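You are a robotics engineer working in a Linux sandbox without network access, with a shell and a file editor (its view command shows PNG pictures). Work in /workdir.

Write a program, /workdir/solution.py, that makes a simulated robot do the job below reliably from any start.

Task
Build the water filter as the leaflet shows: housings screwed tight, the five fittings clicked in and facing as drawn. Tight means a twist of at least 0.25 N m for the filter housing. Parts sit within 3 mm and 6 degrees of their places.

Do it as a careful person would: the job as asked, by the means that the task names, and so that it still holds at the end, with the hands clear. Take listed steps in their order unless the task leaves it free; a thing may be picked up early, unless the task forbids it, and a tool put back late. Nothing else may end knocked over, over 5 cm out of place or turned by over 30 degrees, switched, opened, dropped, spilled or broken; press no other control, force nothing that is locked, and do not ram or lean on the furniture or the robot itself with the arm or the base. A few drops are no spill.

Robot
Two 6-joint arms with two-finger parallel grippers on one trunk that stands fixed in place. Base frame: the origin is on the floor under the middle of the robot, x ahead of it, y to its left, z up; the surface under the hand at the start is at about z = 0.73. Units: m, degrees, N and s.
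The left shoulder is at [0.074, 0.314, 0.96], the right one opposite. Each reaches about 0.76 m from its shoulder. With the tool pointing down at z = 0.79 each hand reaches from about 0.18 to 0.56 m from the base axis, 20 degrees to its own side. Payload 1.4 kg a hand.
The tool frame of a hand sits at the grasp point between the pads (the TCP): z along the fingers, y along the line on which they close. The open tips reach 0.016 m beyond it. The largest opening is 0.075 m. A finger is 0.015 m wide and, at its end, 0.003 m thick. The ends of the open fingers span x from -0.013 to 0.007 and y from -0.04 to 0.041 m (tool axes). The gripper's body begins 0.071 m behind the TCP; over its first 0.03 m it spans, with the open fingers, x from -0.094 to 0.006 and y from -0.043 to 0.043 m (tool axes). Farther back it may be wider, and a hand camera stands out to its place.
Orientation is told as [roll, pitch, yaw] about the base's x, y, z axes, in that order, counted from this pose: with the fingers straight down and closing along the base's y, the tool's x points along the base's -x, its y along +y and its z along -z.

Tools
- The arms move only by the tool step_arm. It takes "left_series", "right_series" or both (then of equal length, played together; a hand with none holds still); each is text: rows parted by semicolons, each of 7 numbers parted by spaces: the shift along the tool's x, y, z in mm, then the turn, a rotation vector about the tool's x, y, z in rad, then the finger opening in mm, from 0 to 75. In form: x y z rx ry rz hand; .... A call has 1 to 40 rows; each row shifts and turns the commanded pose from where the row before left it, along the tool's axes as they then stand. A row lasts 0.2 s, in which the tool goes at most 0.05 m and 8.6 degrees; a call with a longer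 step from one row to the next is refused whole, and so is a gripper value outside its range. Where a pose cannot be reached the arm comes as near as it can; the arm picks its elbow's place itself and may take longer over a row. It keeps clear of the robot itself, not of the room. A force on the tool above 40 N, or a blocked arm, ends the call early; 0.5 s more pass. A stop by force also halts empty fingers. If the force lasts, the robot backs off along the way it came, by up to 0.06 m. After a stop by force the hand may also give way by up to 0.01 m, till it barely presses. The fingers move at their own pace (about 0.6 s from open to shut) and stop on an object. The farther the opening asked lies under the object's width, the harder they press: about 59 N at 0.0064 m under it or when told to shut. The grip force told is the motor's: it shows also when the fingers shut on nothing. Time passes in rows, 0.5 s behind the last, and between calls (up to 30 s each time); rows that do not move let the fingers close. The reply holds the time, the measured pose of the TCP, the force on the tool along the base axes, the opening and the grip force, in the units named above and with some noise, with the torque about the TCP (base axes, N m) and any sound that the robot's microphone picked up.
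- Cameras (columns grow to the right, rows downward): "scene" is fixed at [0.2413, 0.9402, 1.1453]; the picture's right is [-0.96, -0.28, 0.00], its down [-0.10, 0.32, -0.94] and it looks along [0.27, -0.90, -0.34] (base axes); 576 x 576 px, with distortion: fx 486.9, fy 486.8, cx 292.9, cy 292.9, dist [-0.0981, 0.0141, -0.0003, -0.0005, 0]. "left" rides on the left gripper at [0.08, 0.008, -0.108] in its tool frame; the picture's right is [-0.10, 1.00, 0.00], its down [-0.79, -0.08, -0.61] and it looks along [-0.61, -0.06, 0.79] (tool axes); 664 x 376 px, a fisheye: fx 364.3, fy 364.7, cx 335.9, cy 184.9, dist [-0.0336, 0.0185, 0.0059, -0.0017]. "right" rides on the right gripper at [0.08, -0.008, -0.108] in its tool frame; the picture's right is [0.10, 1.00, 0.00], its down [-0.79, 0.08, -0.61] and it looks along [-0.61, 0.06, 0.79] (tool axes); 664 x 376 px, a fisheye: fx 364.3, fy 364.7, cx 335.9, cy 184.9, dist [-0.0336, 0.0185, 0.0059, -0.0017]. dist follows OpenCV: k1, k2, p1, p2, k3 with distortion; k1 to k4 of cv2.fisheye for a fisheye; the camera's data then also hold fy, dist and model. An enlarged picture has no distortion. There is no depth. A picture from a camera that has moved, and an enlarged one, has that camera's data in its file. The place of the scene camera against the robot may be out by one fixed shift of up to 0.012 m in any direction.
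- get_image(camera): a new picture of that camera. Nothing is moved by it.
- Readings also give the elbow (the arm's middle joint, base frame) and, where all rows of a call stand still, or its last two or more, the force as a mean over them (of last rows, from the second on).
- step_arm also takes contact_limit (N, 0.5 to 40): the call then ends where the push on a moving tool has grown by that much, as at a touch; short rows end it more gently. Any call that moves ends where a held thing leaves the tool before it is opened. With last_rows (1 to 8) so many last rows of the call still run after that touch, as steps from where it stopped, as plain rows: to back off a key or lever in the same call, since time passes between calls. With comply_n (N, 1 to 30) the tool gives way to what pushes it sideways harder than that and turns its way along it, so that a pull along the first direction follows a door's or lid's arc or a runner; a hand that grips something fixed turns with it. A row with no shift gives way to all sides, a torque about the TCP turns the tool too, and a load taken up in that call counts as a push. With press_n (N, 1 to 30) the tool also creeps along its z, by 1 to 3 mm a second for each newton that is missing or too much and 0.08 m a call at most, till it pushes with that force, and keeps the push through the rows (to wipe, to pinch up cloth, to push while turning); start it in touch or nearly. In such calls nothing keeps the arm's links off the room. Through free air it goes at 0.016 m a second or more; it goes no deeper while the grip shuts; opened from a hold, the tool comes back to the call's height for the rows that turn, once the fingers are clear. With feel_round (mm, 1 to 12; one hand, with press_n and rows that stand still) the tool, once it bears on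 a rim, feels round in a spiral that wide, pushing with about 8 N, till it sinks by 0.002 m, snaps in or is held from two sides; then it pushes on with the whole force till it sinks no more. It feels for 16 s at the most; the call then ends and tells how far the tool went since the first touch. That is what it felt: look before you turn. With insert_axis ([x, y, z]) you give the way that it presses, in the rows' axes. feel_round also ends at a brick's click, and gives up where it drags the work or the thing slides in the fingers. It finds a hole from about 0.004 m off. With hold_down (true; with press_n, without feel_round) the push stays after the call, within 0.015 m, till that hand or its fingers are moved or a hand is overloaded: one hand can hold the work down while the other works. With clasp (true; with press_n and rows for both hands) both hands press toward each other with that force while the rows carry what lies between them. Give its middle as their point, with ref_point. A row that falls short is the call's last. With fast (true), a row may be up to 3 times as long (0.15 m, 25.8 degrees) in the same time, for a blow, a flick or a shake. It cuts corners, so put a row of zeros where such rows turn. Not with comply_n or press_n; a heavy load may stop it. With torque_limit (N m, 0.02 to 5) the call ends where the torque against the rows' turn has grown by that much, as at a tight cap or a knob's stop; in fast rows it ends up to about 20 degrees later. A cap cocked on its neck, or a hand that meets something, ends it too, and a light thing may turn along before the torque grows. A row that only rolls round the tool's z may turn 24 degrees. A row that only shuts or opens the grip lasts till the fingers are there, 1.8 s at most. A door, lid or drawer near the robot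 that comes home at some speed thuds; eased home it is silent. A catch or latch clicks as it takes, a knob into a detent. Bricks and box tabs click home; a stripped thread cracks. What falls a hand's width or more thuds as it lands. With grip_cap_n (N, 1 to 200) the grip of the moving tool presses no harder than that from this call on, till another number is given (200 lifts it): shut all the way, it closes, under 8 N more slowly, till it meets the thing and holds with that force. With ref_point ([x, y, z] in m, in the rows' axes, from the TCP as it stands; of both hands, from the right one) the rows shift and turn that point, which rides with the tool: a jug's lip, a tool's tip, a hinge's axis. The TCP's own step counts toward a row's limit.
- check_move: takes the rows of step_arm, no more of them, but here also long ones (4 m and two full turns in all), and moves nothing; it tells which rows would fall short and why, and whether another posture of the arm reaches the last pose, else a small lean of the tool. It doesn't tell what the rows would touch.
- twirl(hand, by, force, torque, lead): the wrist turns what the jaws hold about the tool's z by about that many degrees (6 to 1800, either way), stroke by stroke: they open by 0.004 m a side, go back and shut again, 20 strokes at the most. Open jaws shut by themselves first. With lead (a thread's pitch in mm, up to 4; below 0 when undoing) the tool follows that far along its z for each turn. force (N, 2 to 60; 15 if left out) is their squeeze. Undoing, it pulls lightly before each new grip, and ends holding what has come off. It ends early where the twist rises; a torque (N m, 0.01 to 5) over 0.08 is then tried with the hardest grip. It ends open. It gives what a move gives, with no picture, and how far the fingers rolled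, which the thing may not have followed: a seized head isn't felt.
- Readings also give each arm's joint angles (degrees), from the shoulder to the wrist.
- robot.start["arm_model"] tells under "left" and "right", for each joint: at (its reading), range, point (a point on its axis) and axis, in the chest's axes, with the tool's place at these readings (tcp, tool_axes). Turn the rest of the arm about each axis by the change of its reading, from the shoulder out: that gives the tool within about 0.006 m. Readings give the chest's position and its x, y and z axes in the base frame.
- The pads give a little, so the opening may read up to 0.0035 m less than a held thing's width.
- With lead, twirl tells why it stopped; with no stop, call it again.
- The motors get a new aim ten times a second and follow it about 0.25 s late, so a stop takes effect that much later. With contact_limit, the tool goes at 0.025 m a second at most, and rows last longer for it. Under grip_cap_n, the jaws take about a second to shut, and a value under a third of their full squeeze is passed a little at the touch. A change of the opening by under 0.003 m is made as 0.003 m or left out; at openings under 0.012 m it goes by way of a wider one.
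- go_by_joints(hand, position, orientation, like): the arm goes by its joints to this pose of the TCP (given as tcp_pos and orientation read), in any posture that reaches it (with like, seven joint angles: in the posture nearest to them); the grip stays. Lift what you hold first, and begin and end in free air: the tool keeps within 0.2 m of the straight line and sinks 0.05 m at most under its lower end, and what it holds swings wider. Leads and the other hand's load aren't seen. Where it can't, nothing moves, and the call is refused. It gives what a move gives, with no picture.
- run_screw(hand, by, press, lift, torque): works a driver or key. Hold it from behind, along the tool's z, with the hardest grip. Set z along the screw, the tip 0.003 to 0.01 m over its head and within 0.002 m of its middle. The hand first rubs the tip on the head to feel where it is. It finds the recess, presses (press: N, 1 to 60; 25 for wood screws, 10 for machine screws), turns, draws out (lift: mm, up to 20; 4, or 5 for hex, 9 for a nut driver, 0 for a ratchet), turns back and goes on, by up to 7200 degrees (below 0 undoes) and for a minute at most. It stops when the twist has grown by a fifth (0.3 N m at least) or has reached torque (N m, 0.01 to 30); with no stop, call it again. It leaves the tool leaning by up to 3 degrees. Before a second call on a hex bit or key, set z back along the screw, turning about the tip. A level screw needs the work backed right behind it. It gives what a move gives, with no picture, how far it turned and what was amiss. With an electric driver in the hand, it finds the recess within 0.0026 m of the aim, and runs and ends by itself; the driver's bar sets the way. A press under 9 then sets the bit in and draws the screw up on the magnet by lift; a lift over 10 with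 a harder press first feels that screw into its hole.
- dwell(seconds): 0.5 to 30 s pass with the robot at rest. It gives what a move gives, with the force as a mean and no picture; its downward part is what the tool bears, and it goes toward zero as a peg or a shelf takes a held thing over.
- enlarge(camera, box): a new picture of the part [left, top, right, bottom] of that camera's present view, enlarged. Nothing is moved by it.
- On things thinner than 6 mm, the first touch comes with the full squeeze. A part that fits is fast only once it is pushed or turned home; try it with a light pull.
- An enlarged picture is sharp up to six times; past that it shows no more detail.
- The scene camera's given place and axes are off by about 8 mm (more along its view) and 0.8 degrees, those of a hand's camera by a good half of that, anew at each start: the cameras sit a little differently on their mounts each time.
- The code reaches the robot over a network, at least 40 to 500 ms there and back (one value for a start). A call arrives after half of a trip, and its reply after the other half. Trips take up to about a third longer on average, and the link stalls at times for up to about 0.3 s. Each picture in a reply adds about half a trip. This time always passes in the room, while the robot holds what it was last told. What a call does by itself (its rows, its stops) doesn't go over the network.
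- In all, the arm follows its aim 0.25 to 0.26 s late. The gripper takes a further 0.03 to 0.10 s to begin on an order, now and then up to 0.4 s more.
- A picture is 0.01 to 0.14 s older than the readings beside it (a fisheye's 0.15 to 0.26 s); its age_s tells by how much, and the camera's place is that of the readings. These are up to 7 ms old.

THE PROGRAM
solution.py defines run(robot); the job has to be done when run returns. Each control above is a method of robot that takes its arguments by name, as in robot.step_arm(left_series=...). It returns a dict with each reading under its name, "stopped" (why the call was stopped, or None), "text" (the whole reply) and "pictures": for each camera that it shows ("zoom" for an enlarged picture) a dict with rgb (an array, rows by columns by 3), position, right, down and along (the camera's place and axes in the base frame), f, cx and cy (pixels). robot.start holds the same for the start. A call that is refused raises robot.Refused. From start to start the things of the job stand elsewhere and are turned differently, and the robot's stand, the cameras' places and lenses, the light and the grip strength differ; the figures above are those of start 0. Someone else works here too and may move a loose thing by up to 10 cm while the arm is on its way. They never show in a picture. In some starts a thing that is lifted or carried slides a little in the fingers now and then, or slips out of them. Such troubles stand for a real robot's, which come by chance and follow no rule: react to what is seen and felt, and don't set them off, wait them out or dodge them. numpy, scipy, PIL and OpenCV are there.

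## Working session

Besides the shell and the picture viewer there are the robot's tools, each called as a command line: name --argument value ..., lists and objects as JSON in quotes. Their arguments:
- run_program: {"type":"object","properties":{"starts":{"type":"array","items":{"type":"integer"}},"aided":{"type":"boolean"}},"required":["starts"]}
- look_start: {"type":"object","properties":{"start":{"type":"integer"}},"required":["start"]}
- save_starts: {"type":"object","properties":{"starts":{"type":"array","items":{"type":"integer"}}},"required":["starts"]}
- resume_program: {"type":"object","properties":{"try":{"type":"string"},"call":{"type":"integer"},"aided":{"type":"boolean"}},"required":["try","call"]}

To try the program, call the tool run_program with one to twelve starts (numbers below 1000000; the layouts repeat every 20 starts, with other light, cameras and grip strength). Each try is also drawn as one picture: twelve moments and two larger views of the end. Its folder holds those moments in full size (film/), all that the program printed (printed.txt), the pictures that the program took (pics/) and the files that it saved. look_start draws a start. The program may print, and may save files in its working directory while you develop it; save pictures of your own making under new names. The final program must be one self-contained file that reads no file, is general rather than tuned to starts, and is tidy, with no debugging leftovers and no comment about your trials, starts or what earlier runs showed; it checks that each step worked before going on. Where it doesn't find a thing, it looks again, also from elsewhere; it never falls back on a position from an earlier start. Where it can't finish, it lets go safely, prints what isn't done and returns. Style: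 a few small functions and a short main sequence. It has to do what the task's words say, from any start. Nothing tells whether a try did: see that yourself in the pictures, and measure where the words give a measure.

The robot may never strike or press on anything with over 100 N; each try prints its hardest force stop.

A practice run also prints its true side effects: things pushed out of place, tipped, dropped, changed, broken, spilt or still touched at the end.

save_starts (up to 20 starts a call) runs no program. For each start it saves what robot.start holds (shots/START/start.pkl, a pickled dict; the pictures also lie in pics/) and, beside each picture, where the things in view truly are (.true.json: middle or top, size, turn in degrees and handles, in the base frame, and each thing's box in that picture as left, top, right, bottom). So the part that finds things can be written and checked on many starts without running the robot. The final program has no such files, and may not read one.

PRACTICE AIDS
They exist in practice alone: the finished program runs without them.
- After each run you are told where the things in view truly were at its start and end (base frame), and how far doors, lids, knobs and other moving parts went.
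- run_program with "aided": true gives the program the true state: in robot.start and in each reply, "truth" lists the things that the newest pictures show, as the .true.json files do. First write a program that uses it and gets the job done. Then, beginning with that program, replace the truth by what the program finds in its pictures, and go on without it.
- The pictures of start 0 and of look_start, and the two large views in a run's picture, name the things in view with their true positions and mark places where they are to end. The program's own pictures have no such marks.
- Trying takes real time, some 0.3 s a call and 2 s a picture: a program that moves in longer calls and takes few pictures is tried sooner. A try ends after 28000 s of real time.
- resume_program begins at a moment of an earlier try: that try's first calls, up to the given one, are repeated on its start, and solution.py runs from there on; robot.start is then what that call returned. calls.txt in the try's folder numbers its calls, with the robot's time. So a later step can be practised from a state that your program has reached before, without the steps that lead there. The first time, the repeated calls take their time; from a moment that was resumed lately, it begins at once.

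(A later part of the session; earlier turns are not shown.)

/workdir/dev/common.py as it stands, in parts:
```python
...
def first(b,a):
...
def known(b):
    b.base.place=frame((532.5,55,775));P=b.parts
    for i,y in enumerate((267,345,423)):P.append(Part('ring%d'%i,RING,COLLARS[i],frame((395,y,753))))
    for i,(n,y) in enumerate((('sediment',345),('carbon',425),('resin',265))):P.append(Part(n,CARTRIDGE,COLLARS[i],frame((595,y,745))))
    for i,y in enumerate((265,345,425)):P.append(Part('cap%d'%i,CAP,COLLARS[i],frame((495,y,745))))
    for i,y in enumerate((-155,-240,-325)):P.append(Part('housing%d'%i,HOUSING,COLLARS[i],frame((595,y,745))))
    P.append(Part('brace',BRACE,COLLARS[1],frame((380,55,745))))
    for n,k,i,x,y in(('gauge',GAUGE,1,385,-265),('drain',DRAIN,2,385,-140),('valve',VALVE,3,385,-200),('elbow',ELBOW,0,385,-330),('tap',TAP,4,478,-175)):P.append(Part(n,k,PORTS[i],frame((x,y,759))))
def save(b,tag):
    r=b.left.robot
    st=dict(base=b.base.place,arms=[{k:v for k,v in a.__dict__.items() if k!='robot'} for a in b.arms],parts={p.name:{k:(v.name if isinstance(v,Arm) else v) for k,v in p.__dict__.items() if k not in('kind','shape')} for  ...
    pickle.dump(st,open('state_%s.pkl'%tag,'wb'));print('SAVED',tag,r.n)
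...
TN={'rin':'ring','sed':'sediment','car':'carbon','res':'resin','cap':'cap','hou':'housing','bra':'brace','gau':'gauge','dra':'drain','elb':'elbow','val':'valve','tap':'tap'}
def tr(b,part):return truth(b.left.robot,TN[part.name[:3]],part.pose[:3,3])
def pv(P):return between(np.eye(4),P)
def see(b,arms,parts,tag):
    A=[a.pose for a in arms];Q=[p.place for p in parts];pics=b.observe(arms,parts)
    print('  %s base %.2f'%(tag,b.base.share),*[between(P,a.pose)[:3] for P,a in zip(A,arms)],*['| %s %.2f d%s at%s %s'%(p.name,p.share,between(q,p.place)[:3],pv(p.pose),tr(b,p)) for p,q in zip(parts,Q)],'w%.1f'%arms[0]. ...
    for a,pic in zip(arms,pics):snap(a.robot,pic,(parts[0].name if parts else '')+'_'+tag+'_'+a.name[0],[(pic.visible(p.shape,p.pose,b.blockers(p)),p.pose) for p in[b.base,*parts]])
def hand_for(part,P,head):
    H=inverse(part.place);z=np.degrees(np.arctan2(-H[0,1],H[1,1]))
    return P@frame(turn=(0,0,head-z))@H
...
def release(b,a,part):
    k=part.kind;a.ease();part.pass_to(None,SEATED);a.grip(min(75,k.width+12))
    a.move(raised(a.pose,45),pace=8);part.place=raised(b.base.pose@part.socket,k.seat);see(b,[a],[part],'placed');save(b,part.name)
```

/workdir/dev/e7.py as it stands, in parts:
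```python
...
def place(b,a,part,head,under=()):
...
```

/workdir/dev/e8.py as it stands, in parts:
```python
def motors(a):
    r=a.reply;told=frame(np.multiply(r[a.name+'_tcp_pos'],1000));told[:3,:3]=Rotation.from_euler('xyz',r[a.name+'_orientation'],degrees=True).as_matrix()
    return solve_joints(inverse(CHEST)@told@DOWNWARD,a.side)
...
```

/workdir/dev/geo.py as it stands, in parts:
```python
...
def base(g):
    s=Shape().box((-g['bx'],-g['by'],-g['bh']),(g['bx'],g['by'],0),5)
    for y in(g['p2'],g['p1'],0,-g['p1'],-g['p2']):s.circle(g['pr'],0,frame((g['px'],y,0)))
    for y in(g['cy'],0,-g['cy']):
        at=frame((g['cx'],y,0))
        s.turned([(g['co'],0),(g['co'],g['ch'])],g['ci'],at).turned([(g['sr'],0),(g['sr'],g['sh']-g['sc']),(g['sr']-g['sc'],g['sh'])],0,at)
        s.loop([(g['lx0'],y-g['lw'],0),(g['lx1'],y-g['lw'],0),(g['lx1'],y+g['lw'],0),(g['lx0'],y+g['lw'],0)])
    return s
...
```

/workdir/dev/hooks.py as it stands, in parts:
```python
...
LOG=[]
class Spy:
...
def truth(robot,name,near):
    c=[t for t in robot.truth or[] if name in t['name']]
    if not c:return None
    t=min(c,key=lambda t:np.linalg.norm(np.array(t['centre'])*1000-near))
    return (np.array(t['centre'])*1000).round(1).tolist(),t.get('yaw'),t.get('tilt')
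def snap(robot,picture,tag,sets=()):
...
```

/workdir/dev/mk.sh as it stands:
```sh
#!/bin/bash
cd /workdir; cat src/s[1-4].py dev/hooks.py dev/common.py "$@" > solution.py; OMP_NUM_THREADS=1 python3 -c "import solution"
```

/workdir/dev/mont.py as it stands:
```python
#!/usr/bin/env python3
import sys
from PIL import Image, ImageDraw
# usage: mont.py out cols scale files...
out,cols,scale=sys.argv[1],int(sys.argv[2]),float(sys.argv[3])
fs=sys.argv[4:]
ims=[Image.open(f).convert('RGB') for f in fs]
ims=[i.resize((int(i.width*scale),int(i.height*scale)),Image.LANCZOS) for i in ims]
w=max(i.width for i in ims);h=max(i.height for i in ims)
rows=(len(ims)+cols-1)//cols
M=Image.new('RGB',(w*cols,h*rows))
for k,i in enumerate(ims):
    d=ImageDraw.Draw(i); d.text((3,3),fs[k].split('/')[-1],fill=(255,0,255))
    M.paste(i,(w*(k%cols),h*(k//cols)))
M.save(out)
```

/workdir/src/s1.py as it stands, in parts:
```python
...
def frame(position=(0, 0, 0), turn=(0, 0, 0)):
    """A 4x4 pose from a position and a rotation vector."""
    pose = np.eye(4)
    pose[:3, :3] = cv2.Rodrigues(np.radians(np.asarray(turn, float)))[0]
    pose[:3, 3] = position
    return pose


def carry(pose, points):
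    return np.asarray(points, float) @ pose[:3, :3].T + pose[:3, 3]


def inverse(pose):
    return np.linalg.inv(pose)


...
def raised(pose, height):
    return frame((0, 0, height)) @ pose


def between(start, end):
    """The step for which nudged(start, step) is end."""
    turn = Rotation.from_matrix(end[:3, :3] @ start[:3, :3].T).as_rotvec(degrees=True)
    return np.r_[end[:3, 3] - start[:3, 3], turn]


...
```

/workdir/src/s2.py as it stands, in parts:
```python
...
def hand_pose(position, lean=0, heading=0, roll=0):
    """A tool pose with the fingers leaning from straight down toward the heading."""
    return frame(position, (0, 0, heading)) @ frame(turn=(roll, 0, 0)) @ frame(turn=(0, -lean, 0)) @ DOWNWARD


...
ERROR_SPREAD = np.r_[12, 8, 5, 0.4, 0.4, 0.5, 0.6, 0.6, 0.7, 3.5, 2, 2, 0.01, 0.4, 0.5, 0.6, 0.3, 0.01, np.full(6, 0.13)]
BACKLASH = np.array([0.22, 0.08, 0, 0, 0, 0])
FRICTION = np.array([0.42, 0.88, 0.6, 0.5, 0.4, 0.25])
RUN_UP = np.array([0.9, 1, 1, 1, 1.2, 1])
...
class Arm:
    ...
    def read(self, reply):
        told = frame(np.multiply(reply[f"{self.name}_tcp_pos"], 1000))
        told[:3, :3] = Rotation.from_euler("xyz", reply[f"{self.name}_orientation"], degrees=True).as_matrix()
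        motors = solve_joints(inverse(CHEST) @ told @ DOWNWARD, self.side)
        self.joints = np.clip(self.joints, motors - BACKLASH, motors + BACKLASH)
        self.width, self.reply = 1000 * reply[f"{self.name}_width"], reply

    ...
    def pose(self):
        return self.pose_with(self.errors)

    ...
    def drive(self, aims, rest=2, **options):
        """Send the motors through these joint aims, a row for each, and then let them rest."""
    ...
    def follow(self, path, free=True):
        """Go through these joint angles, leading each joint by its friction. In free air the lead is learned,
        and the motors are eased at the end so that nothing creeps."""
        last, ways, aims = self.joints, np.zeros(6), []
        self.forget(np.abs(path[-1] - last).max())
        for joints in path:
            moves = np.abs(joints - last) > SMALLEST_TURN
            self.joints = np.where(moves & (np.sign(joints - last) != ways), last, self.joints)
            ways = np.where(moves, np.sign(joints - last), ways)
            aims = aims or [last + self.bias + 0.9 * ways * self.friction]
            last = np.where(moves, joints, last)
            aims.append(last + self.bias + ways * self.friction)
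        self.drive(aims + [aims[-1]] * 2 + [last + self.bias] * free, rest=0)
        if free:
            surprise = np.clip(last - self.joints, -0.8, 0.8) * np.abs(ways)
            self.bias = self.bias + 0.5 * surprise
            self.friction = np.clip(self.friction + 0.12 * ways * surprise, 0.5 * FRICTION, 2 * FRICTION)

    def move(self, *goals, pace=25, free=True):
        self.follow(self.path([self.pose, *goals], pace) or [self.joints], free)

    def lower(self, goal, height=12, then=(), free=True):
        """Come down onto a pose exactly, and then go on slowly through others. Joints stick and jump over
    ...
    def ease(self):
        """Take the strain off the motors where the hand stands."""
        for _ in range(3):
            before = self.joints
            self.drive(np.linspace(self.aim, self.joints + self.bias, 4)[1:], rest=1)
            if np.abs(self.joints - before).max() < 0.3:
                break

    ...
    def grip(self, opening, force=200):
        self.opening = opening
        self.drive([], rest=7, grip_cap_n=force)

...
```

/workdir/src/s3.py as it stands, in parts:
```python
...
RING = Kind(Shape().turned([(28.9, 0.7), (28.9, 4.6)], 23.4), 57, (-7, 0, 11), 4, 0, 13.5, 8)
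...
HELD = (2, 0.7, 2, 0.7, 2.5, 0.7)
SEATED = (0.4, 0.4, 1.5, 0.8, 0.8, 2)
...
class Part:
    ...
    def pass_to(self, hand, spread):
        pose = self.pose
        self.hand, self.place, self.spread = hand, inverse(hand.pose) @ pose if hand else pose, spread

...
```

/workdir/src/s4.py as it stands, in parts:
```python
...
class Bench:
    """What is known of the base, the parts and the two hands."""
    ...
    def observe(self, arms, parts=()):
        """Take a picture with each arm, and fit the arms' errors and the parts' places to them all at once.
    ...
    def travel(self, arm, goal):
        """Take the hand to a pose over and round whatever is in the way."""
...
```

```bash
cd /workdir && ls runs; ls runs/014_start4 | grep ring | head -20; python3 dev/mont.py /tmp/m.png 2 0.5 runs/014_start4/v*ring0_seen*.jpg runs/014_start4/v*ring0_lifted*.jpg runs/014_start4/v*ring1_lifted*.jpg runs/014_start4/v*ring2_lifted*.jpg; grep -h -i "width\|lifted" runs/01[012]*/printed.txt | cut -c1-200 | head -30
```

```text
002_start1
003_start16
004_start10
005_start0
006_start1
006_start4
007_start4
008_start4
009_start1
009_start4
010_start4
011_start4
012_start4
013_start4
014_start4
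015_start4
016_start4
016_start7
state_ring0.pkl
state_ring1.pkl
state_ring2.pkl
v0010_ring0_seen_l.jpg
v0015_ring0_lifted_l.jpg
v0017_ring0_above_l.jpg
v0019_ring0_hover_l.jpg
v0021_ring0_down_l.jpg
v0025_ring0_placed_l.jpg
v0027_ring1_seen_l.jpg
v0032_ring1_lifted_l.jpg
v0034_ring1_above_l.jpg
v0036_ring1_hover_l.jpg
v0038_ring1_down_l.jpg
v0042_ring1_placed_l.jpg
v0044_ring2_seen_l.jpg
v0049_ring2_lifted_l.jpg
v0051_ring2_above_l.jpg
v0053_ring2_hover_l.jpg
v0055_ring2_down_l.jpg
  width 29.9 5.0 [-1.32 -1.3  -0.95 -0.15  0.14 -0.14]
  lifted base 0.89 [ 0.67  0.02 -0.03] part 0.27 [-0.68 -0.24 -0.21 -0.34  0.89  0.21] at [395.41 266.99 792.19   0.33   0.59   0.09] ([398.0, 266.0, 793.0], -90.0, 1) 29.9
  width 33.0 3.1 [-0.9   2.28 -1.2   0.19  0.29  0.22]
  lifted base 0.88 [ 0.11 -1.23  0.13] part 0.39 [-2.25 -0.57  1.28 -0.14  0.01  0.12] at [396.81 344.3  790.85   0.25   0.01  -0.25] ([397.0, 346.0, 793.0], -90.0, 0) 33.0
  width 30.700000000000003 4.1 [-0.61 -0.52  0.27 -0.36  0.02  0.07]
  lifted base 0.86 [ 0.37 -1.76  0.15] part 0.41 [-2.08  1.3   1.25 -0.19  0.21  0.05] at [397.63 424.32 792.52   0.34  -0.3   -0.12] ([398.0, 421.0, 795.0], -90.0, 1) 30.700000000000003
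  width 33.0 22.5 [-0.24  0.08 -1.29 -0.08  0.05 -0.07]
  lifted base 0.92 [-0.26 -0.94 -0.51] part 0.74 [-1.42  0.34 -0.46 -0.03 -1.36  0.  ] at [594.93 343.5  777.42   0.09  -0.75  -0.23] ([594.0, 343.0, 828.0], -90.0, 0) 33.0
  width 33.0 20.7 [-1.14  1.62  1.78  0.11 -0.13 -0.  ]
  lifted base 0.96 [0. 0. 0.] part 0.77 [-1.86  1.94 -1.68 -0.01 -2.14 -0.07] at [592.04 424.97 778.89  -0.07  -1.56  -0.  ] ([592.0, 422.0, 828.0], -90.0, 1) 33.0
  width 33.300000000000004 20.9 [ 0.41 -1.18  1.51  0.04 -0.08 -0.02]
  lifted base 0.81 [-0.29  0.63  0.05] part 0.82 [-3.11 -0.89 -0.8  -0.05 -2.33  0.07] at [590.89 264.84 777.13   0.29  -1.35  -0.07] ([591.0, 265.0, 827.0], -90.0, 1) 33.300000000000004
  width 38.699999999999996 16.8 [ 0.69  0.57  1.51  0.06 -0.23 -0.14]
  lifted base 0.75 [0.08 0.69 0.14] part 0.89 [-1.6   0.55 -0.48  0.03 -0.38 -0.05] at [497.98 266.53 781.96  -0.06  -0.66   0.3 ] ([497.0, 267.0, 789.0], -90.0, 0) 38.699999999999996
  width 38.699999999999996 16.0 [-0.05  1.7   1.12 -0.04 -0.3   0.29]
  lifted base 0.75 [-0.19 -1.8  -0.06] part 0.95 [-1.89  1.7   0.18 -0.08 -0.47 -0.06] at [498.19 344.96 781.5   -0.14  -0.47  -0.19] ([497.0, 345.0, 789.0], -90.0, 0) 38.699999999999996
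  width 38.699999999999996 15.8 [-0.88  1.19  0.9  -0.15 -0.24  0.2 ]
  lifted base 0.96 [-0.11 -1.76 -0.28] part 0.83 [-0.55  1.23 -0.46 -0.21 -0.34  0.08] at [498.1  425.51 783.04   0.16  -0.58  -0.15] ([498.0, 424.0, 790.0], -90.0, 1) 38.699999999999996
```

View /tmp/m.png

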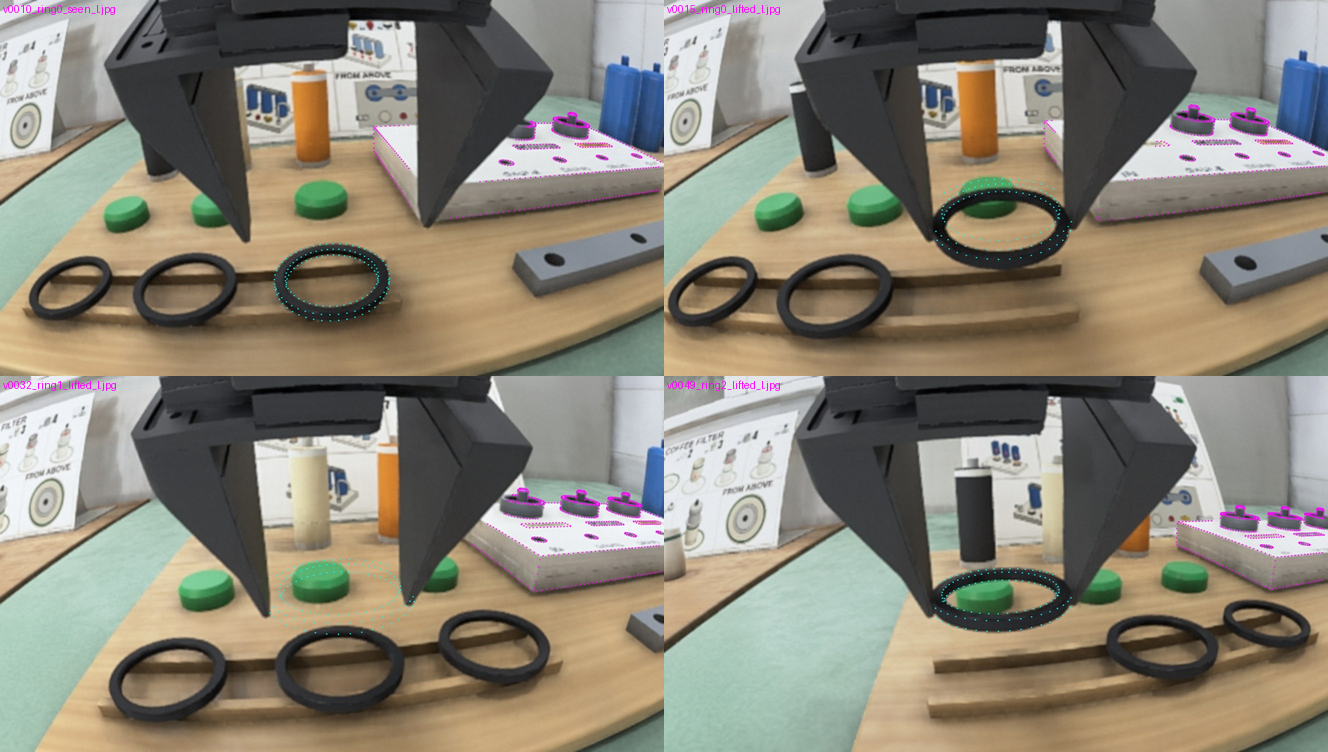

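```bash
cd /workdir && python3 - <<'E'
s=open('src/s2.py').read()
s=s.replace('''BACKLASH = np.array([0.22, 0.08, 0, 0, 0, 0])
''','''BACKLASH, GIVE = np.array([0.17, 0, 0, 0.03, 0.04, 0.04]), np.array([0.06, 0.06, 0.06, 0, 0, 0])
''')
s=s.replace('''        self.joints = np.clip(self.joints, motors - BACKLASH, motors + BACKLASH)
''','''        lead = self.aim - self.bias - motors
        self.joints = motors - GIVE * lead - BACKLASH * np.tanh(lead / 0.2)
''')
s=s.replace('''            self.joints = np.where(moves & (np.sign(joints - last) != ways), last, self.joints)
''','')
s=s.replace("FRICTION = np.array([0.42, 0.88, 0.6, 0.5, 0.4, 0.25])","FRICTION = np.array([0.42, 0.98, 0.55, 0.55, 0.38, 0.4])")
open('src/s2.py','w').write(s)
E
cat > dev/e9.py <<'E'
def pickring(b,a,part,lean,op):
    k=part.kind
    def gp():return frame(part.pose[:3,3])@hand_pose(k.grip,lean,0,0)
    a.opening=70
    b.travel(a,frame((-20,0,50))@gp());see(b,[a],[part],'seen')
    a.lower(gp(),40)
    a.grip(op,6);a.drive([],5);print('  width',a.width,a.reply[a.name+'_finger_force'],between(gp(),a.pose))
    part.pass_to(a,HELD);part.place[1,3]=0
    a.move(raised(a.pose,35),pace=8);see(b,[a],[part],'lifted');a.drive([],25);see(b,[a],[part],'later')
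def place_ring(b,a,part,head):
    S=b.base.pose@part.socket@frame(turn=(0,0,head));m=13.5
    at=lambda x,z,t:hand_for(part,S@frame((x,0,z),(0,-t,0)),0)
    b.travel(a,at(-3,m+26,12));see(b,[a],[part],'above')
    a.lower(at(-3,m+9,12),14);see(b,[a],[part],'hover')
    a.lower(at(-3,m+2,12),14,[],False);see(b,[a],[part],'s1')
    for i,g in enumerate([at(2.5,m+2,12),at(2,m-5,0),at(0,6,0)]):
        a.move(g,pace=3,free=False);see(b,[a],[part],'s%d'%(i+2))
    release(b,a,part)
def run(robot):
    robot=Spy(robot)
    try:
        b=Bench(robot);known(b);a=b.left;first(b,a)
        for g in(hand_pose((440,50,880),10,20),hand_pose((480,55,870),35,-35)):b.travel(a,g);see(b,[a],[],'cal')
        save(b,'0')
        for part,lean,head,op in zip(b.parts[:3],[28,30,36],[-18,-25,-32],(52,50,47)):
            pickring(b,a,part,lean,op)
            place_ring(b,a,part,head)
    except Exception:traceback.print_exc()
    pickle.dump(LOG,open('log.pkl','wb'))
E
python3 - <<'E'
s=open('/workdir/dev/common.py').read()
s=s.replace("def tr(b,part):return truth(b.left.robot,TN[part.name[:3]],part.pose[:3,3])","def tr(b,part):return truth(b.left.robot,'sealing' if part.kind is RING else TN[part.name[:3]],part.pose[:3,3])")
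s=s.replace("""'| %s %.2f d%s at%s %s'%(p.name,p.share,between(q,p.place)[:3],pv(p.pose),tr(b,p))""","""'| %s %.2f d%s at%s %s'%(p.name,p.share,f1(between(q,p.place)[:3]),f1(pv(p.pose)),tr(b,p))""")
s=s.replace("*[between(P,a.pose)[:3] for P,a in zip(A,arms)]","*[f1(between(P,a.pose)[:3]) for P,a in zip(A,arms)]")
s=s.replace("def pv(P)","def f1(v):return '['+' '.join('%.1f'%x for x in v)+']'\ndef pv(P)")
open('/workdir/dev/common.py','w').write(s)
s=open('/workdir/dev/hooks.py').read()
s=s.replace("return (np.array(t['centre'])*1000).round(1).tolist(),t.get('yaw'),t.get('tilt')","return 'T%d,%d,%d/%s/%s'%(*(np.array(t['centre'])*1000).round(),t.get('yaw'),t.get('tilt'))")
open('/workdir/dev/hooks.py','w').write(s)
E
dev/mk.sh dev/e9.py
```

```text
(no output)
```

run_program --starts '[4]' --aided true

```text
start 4: the program ran to its end; ended at 172 s after 84 calls; force stops 0; side effects: none; picture: runs/017_start4/film.png
truly, at the start (base frame, m): sealing ring middle [0.395, 0.267, 0.755], turned -90.0 degrees; sediment cartridge middle [0.595, 0.345, 0.796], turned -90.0 degrees; centring cap middle [0.495, 0.265, 0.752], turned -90.0 degrees; sealing ring middle [0.395, 0.345, 0.755], turned -90.0 degrees; carbon cartridge middle [0.595, 0.425, 0.796], turned -90.0 degrees; centring cap middle [0.495, 0.345, 0.752], turned -90.0 degrees; sealing ring middle [0.395, 0.423, 0.755], turned -90.0 degrees; resin cartridge middle [0.595, 0.265, 0.796], turned -90.0 degrees; centring cap middle [0.495, 0.425, 0.752], turned -90.0 degrees; top brace middle [0.38, 0.055, 0.751], turned -90.0 degrees; filter housing middle [0.595, -0.155, 0.811], turned -90.0 degrees; filter housing middle [0.595, -0.24, 0.811], turned -90.0 degrees; filter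 housing middle [0.595, -0.325, 0.811], turned -90.0 degrees; inlet elbow middle [0.385, -0.32, 0.77], turned -90.0 degrees; pressure gauge middle [0.385, -0.265, 0.766], turned -90.0 degrees; drain stopper middle [0.385, -0.14, 0.763], turned -90.0 degrees
truly, at the end (base frame, m): sealing ring middle [0.396, 0.267, 0.755], turned -89.0 degrees; sediment cartridge middle [0.595, 0.345, 0.796], turned -90.0 degrees; centring cap middle [0.495, 0.265, 0.752], turned -90.0 degrees; sealing ring middle [0.395, 0.345, 0.755], turned -90.0 degrees; carbon cartridge middle [0.595, 0.425, 0.796], turned -90.0 degrees; centring cap middle [0.495, 0.345, 0.752], turned -90.0 degrees; sealing ring middle [0.398, 0.423, 0.755], turned -90.0 degrees; resin cartridge middle [0.595, 0.265, 0.796], turned -90.0 degrees; centring cap middle [0.495, 0.425, 0.752], turned -90.0 degrees; top brace middle [0.38, 0.055, 0.751], turned -90.0 degrees; filter housing middle [0.595, -0.155, 0.811], turned -90.0 degrees; filter housing middle [0.595, -0.24, 0.811], turned -90.0 degrees; filter housing middle [0.595, -0.325, 0.811], turned -90.0 degrees; inlet elbow middle [0.385, -0.32, 0.77], turned -90.0 degrees; pressure gauge middle [0.385, -0.265, 0.766], turned -90.0 degrees; drain stopper middle [0.385, -0.14, 0.763], turned -90.0 degrees
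0.02  0.15  0.18  0.04]
  lifted base 0.89 [0.5 -0.8 0.2] | ring1 0.25 d[0.5 0.6 -0.2] at[393.9 345.5 789.5 0.0 -0.8 0.0] T395,345,755/-90.0/0 w49.9
  later base 0.89 [0.0 -0.1 -0.1] | ring1 0.28 d[0.0 -0.1 0.4] at[394.4 345.3 789.3 0.0 -1.0 0.0] T395,345,755/-90.0/0 w49.9
  above base 0.84 [0.1 0.2 -0.7] | ring1 0.29 d[0.2 -0.2 -0.8] at[564.3 58.7 816.8 -2.6 -14.2 -24.5] T396,267,755/-89.0/0 w49.9
  hover base 0.87 [-0.8 -1.0 -0.4] | ring1 0.29 d[-1.0 0.1 -0.2] at[565.5 56.6 797.6 -3.3 -12.8 -24.9] T396,267,755/-89.0/0 w49.9
  s1 base 0.85 [0.3 1.6 0.8] | ring1 0.25 d[0.3 0.3 -1.9] at[566.4 58.5 798.2 -3.6 -14.5 -24.7] T396,267,755/-89.0/0 w49.7
  s2 base 0.85 [-0.3 -0.2 -1.1] | ring1 0.23 d[0.6 0.1 1.0] at[569.3 53.7 788.1 -1.1 -9.4 -24.7] T396,267,755/-89.0/0 w49.9
  s3 base 0.83 [-1.4 0.5 -0.6] | ring1 0.53 d[1.3 -0.1 0.9] at[566.7 55.8 781.2 0.8 1.2 -25.0] T396,267,755/-89.0/0 w49.9
  s4 base 0.83 [-0.6 0.9 -0.6] | ring1 0.58 d[0.4 0.4 1.1] at[567.9 56.0 779.9 0.6 -0.2 -24.9] T396,267,755/-89.0/0 w49.9
  placed base 0.91 [0.1 1.1 -0.3] | ring1 0.59 d[-0.1 -0.3 0.2] at[566.9 54.7 775.2 0.0 -0.2 0.0] T396,267,755/-89.0/0 w68.9
SAVED ring1 59
  seen base 0.88 [-0.0 0.5 0.0] | ring2 0.78 d[-0.7 0.7 0.4] at[394.3 423.7 753.4 -0.0 -0.0 -0.0] T395,423,755/-90.0/0 w68.9
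  width 47.300000000000004 1.4 [-2.12 -0.31 -0.16 -0.23  0.3  -0.02]
  lifted base 0.89 [0.1 -0.7 0.2] | ring2 0.32 d[1.0 -0.2 -1.3] at[394.3 423.3 790.5 -0.0 -0.1 -0.1] T398,423,755/-90.0/0 w47.1
  later base 0.88 [0.0 -0.2 0.1] | ring2 0.38 d[-0.6 0.5 0.9] at[395.3 423.6 790.2 -0.3 -0.2 -0.0] T398,423,755/-90.0/0 w47.1
  above base 0.81 [0.2 -0.1 -0.7] | ring2 0.32 d[1.1 0.4 1.6] at[566.7 -25.7 812.4 -1.2 -5.0 -31.8] T396,267,755/-89.0/0 w47.1
  hover base 0.88 [-0.2 -0.4 -0.2] | ring2 0.20 d[-0.1 0.3 1.5] at[566.4 -28.6 796.7 -3.6 -11.6 -31.9] T396,267,755/-89.0/0 w47.1
  s1 base 0.88 [1.0 1.7 0.3] | ring2 0.26 d[2.7 0.1 -0.1] at[563.7 -27.5 789.3 -2.1 -7.4 -31.9] T396,267,755/-89.0/0 w47.1
  s2 base 0.88 [-0.1 0.0 -0.2] | ring2 0.31 d[5.6 0.5 1.9] at[568.4 -29.8 785.1 -0.5 -1.4 -31.4] T396,267,755/-89.0/0 w47.1
  s3 base 0.79 [0.5 -0.1 0.1] | ring2 0.35 d[0.3 0.8 0.4] at[567.6 -28.4 777.9 2.5 11.9 -31.2] T396,267,755/-89.0/0 w47.1
  s4 base 0.85 [-0.3 0.8 -0.4] | ring2 0.26 d[-2.1 -0.0 1.7] at[567.4 -28.4 774.6 1.7 7.6 -31.4] T396,267,755/-89.0/0 w47.1
  placed base 0.80 [1.4 1.4 -0.1] | ring2 0.44 d[0.0 0.1 -0.4] at[567.0 -29.9 774.6 0.1 0.1 0.0] T396,267,755/-89.0/0 w68.9
SAVED ring2 84
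```

```bash
cd /workdir && head -18 runs/017_start4/printed.txt
```

```text
mount 1.00 [-2.4   3.8  -0.71  0.11 -0.01 -0.18]
first 0.86
  cal base 0.92 [-0.7 0.3 -0.4] w74.9
  cal base 0.92 [2.4 -0.5 -0.6] w74.9
SAVED 0 8
  seen base 0.93 [1.0 -1.6 -2.6] | ring0 0.78 d[-0.5 0.5 0.7] at[394.5 267.5 753.7 -0.0 -0.1 0.0] T395,267,755/-90.0/0 w69.9
  width 51.2 0.4 [-1.25 -0.57 -1.05 -0.2   0.33  0.32]
  lifted base 0.90 [0.2 -0.4 0.0] | ring0 0.29 d[0.1 0.2 -1.4] at[393.8 266.8 790.2 -0.1 -1.4 0.0] T396,267,755/-89.0/0 w51.0
  later base 0.91 [0.1 -0.0 -0.0] | ring0 0.31 d[0.4 -0.0 -0.9] at[393.0 266.8 790.9 -0.3 -1.4 -0.0] T396,267,755/-89.0/0 w51.0
  above base 0.88 [-1.0 -1.7 -0.5] | ring0 0.31 d[0.5 0.7 -0.9] at[561.6 142.3 813.7 -1.7 -12.6 -18.2] T396,267,755/-89.0/0 w51.0
  hover base 0.89 [0.0 0.4 0.3] | ring0 0.35 d[1.3 -0.4 0.4] at[561.0 142.1 792.9 -2.1 -9.8 -18.2] T396,267,755/-89.0/0 w51.0
  s1 base 0.86 [-0.3 0.5 -0.2] | ring0 0.18 d[0.8 0.3 -0.9] at[566.4 140.8 794.8 -2.1 -10.0 -18.2] T396,267,755/-89.0/0 w51.0
  s2 base 0.87 [-0.2 0.4 -0.2] | ring0 0.26 d[-0.1 0.2 -1.1] at[571.4 138.1 795.2 -2.4 -13.8 -18.2] T396,267,755/-89.0/0 w51.0
  s3 base 0.88 [-0.4 -0.1 -0.2] | ring0 0.41 d[1.5 0.2 -2.0] at[567.5 140.1 787.0 -0.8 -1.8 -18.4] T396,267,755/-89.0/0 w51.0
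  s4 base 0.88 [-0.3 0.6 -0.4] | ring0 0.48 d[0.2 0.0 0.2] at[569.5 139.7 786.5 -1.2 -3.3 -18.3] T396,267,755/-89.0/0 w51.0
  placed base 0.89 [-0.0 -0.5 0.1] | ring0 0.55 d[0.2 -0.3 2.9] at[567.2 139.7 777.9 0.1 0.1 0.0] T396,267,755/-89.0/0 w68.9
SAVED ring0 33
  seen base 0.90 [0.4 -0.4 -0.1] | ring1 0.80 d[-0.8 0.3 0.5] at[394.2 345.3 753.5 0.0 -0.1 0.0] T395,345,755/-90.0/0 w68.9
```

```bash
cd /workdir
cat > dev/e9.py <<'E'
def pickring(b,a,part,lean,p):
    def gp():return frame(part.pose[:3,3])@hand_pose((-5,26,17.5-p),lean,0,0)
    a.opening=18
    b.travel(a,frame((-20,0,50))@gp());see(b,[a],[part],'seen')
    a.lower(gp(),40)
    a.grip(0,20);a.drive([],5);print('  width',a.width,a.reply[a.name+'_finger_force'],f1(between(gp(),a.pose)))
    part.pass_to(a,(2,.7,2,3,3,3))
    a.move(raised(a.pose,35),pace=8);see(b,[a],[part],'lifted')
def place_ring(b,a,part,head):
    S=b.base.pose@part.socket@frame(turn=(0,0,head));m=13.5
    at=lambda y,z,t:hand_for(part,S@frame((0,y,z),(t,0,0)),0)
    b.travel(a,at(-3,m+24,12));see(b,[a],[part],'above')
    a.lower(at(-3,m+1.5,12),22,[at(2.5,m+.5,12),at(2.5,m-4,6)],False);see(b,[a],[part],'hooked')
    part.pass_to(None,SEATED);a.grip(13)
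    a.move(raised(a.pose,45),pace=8);part.place=b.base.pose@part.socket;see(b,[a],[part],'placed')
def run(robot):
    robot=Spy(robot)
    try:
        b=Bench(robot);known(b);a=b.left;first(b,a)
        for g in(hand_pose((440,50,880),10,20),hand_pose((480,55,870),35,-35)):b.travel(a,g);b.observe([a])
        for part,lean,head,p in zip(b.parts[:3],[28,30,36],[-18,-25,-32],(1,0,2)):
            pickring(b,a,part,lean,p)
            place_ring(b,a,part,head)
    except Exception:traceback.print_exc()
    pickle.dump(LOG,open('log.pkl','wb'))
E
dev/mk.sh dev/e9.py
```

```text
(no output)
```

run_program --starts '[4]' --aided true

```text
start 4: the program ran to its end; ended at 110 s after 50 calls; force stops 0; side effects: none; picture: runs/018_start4/film.png
truly, at the start (base frame, m): sealing ring middle [0.395, 0.267, 0.755], turned -90.0 degrees; sediment cartridge middle [0.595, 0.345, 0.796], turned -90.0 degrees; centring cap middle [0.495, 0.265, 0.752], turned -90.0 degrees; sealing ring middle [0.395, 0.345, 0.755], turned -90.0 degrees; carbon cartridge middle [0.595, 0.425, 0.796], turned -90.0 degrees; centring cap middle [0.495, 0.345, 0.752], turned -90.0 degrees; sealing ring middle [0.395, 0.423, 0.755], turned -90.0 degrees; resin cartridge middle [0.595, 0.265, 0.796], turned -90.0 degrees; centring cap middle [0.495, 0.425, 0.752], turned -90.0 degrees; top brace middle [0.38, 0.055, 0.751], turned -90.0 degrees; filter housing middle [0.595, -0.155, 0.811], turned -90.0 degrees; filter housing middle [0.595, -0.24, 0.811], turned -90.0 degrees; filter housing middle [0.595, -0.325, 0.811], turned -90.0 degrees; inlet elbow middle [0.385, -0.32, 0.77], turned -90.0 degrees; pressure gauge middle [0.385, -0.265, 0.766], turned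 -90.0 degrees; drain stopper middle [0.385, -0.14, 0.763], turned -90.0 degrees
truly, at the end (base frame, m): sealing ring middle [0.568, 0.138, 0.787], turned -112.0 degrees; sediment cartridge middle [0.595, 0.345, 0.796], turned -90.0 degrees; centring cap middle [0.495, 0.265, 0.752], turned -90.0 degrees; sealing ring middle [0.567, 0.055, 0.777], turned -117.0 degrees; carbon cartridge middle [0.595, 0.425, 0.796], turned -90.0 degrees; centring cap middle [0.495, 0.345, 0.752], turned -90.0 degrees; sealing ring middle [0.567, -0.033, 0.787], turned -126.0 degrees; resin cartridge middle [0.595, 0.265, 0.796], turned -90.0 degrees; centring cap middle [0.495, 0.425, 0.752], turned -90.0 degrees; top brace middle [0.38, 0.055, 0.751], turned -90.0 degrees; filter housing middle [0.595, -0.155, 0.811], turned -90.0 degrees; filter housing middle [0.595, -0.24, 0.811], turned -90.0 degrees; filter housing middle [0.595, -0.325, 0.811], turned -90.0 degrees; inlet elbow middle [0.385, -0.32, 0.77], turned -90.0 degrees; pressure gauge middle [0.385, -0.265, 0.766], turned -90.0 degrees; drain stopper middle [0.385, -0.14, 0.763], turned -90.0 degrees
mount 1.00 [-2.4   3.8  -0.71  0.11 -0.01 -0.18]
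first 0.86
  seen base 0.90 [0.5 -1.9 -2.0] | ring0 0.81 d[-0.8 0.5 0.6] at[394.2 267.5 753.6 -0.0 -0.1 0.0] T395,267,755/-90.0/0 w18.2
  width 5.2 21.7 [-1.0 -0.5 -0.7 -0.1 0.4 0.1]
  lifted base 0.88 [0.0 -0.2 0.0] | ring0 0.82 d[-0.5 0.0 -0.9] at[393.7 267.5 789.7 -1.4 0.2 0.5] T394,267,792/-92.0/1 w5.2
  above base 0.90 [-1.7 0.5 -1.7] | ring0 0.74 d[0.3 0.2 -0.6] at[564.4 137.6 811.2 11.9 -1.6 -17.4] T566,137,813/-110.0/12 w5.2
  hooked base 0.87 [0.4 -0.6 0.5] | ring0 0.78 d[-0.1 -0.2 -0.2] at[567.8 137.6 789.9 4.5 -1.2 -18.0] T568,137,792/-111.0/5 w5.2
  placed base 0.87 [-0.1 -0.7 -0.4] | ring0 0.73 d[-0.1 -0.1 -0.5] at[566.9 139.9 774.5 0.1 -0.2 -0.0] T568,138,787/-113.0/20 w13.0
  seen base 0.86 [0.5 0.2 -0.2] | ring1 0.81 d[-0.7 0.2 0.6] at[394.3 345.2 753.6 -0.1 -0.1 -0.0] T395,345,755/-90.0/0 w18.2
  width 4.7 25.3 [-1.3 -0.4 -0.5 -0.3 0.1 0.0]
  lifted base 0.86 [-0.2 0.0 0.0] | ring1 0.85 d[0.2 -0.3 -1.4] at[394.6 345.3 790.5 -1.7 -0.4 -0.2] T395,345,793/-94.0/2 w4.7
  above base 0.89 [0.2 1.6 -0.9] | ring1 0.83 d[0.2 0.5 -0.3] at[564.4 53.9 813.9 12.7 -2.8 -25.4] T565,53,815/-118.0/13 w4.7
  hooked base 0.80 [-1.1 -0.2 -0.2] | ring1 0.70 d[0.0 -0.1 -0.1] at[566.8 55.8 788.1 6.0 -1.8 -25.6] T567,55,790/-119.0/6 w4.7
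  placed base 0.93 [-0.3 -0.9 0.2] | ring1 0.59 d[-0.5 0.2 -3.2] at[566.5 55.2 771.8 -0.4 -0.7 -0.0] T567,55,777/-117.0/0 w12.7
  seen base 0.81 [-0.8 0.8 -0.9] | ring2 0.85 d[-1.1 0.3 0.4] at[393.9 423.3 753.4 -0.0 -0.0 0.0] T395,423,755/-90.0/0 w17.7
  width 5.2 22.8 [-1.5 -1.3 -1.2 -0.1 -0.1 0.0]
  lifted base 0.83 [-0.5 1.0 -0.4] | ring2 0.43 d[0.3 0.1 -1.2] at[394.7 425.0 791.2 0.4 4.0 0.2] T396,424,795/-93.0/3 w5.2
  above base 0.82 [0.5 1.0 -0.5] | ring2 0.68 d[1.6 -0.2 -0.4] at[562.3 -32.3 815.5 11.4 -4.9 -33.5] T564,-34,817/-124.0/12 w4.4
  hooked base 0.86 [-0.7 -0.2 -0.2] | ring2 0.61 d[-0.2 -0.2 -0.4] at[565.4 -32.7 789.5 4.1 -1.1 -33.7] T567,-34,791/-125.0/4 w4.4
  placed base 0.78 [0.2 1.1 0.1] | ring2 0.65 d[-0.1 -0.1 1.4] at[566.9 -30.1 776.4 0.2 0.3 0.0] T567,-33,787/-126.0/20 w12.5
```

```bash
cd /workdir
cat > dev/e9.py <<'E'
def pickring(b,a,part,lean,p):
    def gp():return frame(part.pose[:3,3])@hand_pose((-5,26,17.5-p),lean,0,0)
    a.opening=18
    b.travel(a,frame((-20,0,50))@gp());b.observe([a],[part])
    a.lower(gp(),40)
    a.grip(0,20);a.drive([],5);w=a.width,f1(between(gp(),a.pose)[:3])
    part.pass_to(a,(2,.7,2,3,3,3))
    a.move(raised(a.pose,35),pace=8);b.observe([a],[part]);print(part.name,w,'%.2f'%part.share,'tip',f1(carry(inverse(part.place),(3.8,0,18.2))),f1(pv(part.pose)[3:]))
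def place_ring(b,a,part,head):
    S=b.base.pose@part.socket@frame(turn=(0,0,head));m=13.5
    at=lambda y,z,t:hand_for(part,S@frame((0,y-22.85,z),(t,0,0))@frame((0,23.7,0)),0)
    b.travel(a,at(-4,m+18,18));b.observe([a],[part])
    a.lower(at(-4,m-4.5,18),22,[at(6,m-4.5,18)],False);b.observe([a],[part]);h=f1(pv(inverse(S)@part.pose))
    a.move(at(6,m-4.5,4),pace=3,free=False);b.observe([a],[part]);print('  hook',h,'level',f1(pv(inverse(S)@part.pose)),'%.2f'%part.share)
    a.ease();part.pass_to(None,SEATED);a.grip(16)
    a.move(raised(a.pose,45),pace=8);part.place=b.base.pose@part.socket;see(b,[a],[part],'placed')
def run(robot):
    robot=Spy(robot)
    try:
        b=Bench(robot);known(b);a=b.left;first(b,a)
        for g in(hand_pose((440,50,880),10,20),hand_pose((480,55,870),35,-35)):b.travel(a,g);b.observe([a])
        for part,lean,head,p in zip(b.parts[:3],[28,30,36],[-18,-25,-32],(-1,-1,-1)):
            pickring(b,a,part,lean,p)
            place_ring(b,a,part,head)
        save(b,'rings')
    except Exception:traceback.print_exc()
    pickle.dump(LOG,open('log.pkl','wb'))
E
dev/mk.sh dev/e9.py
```

```text
(no output)
```

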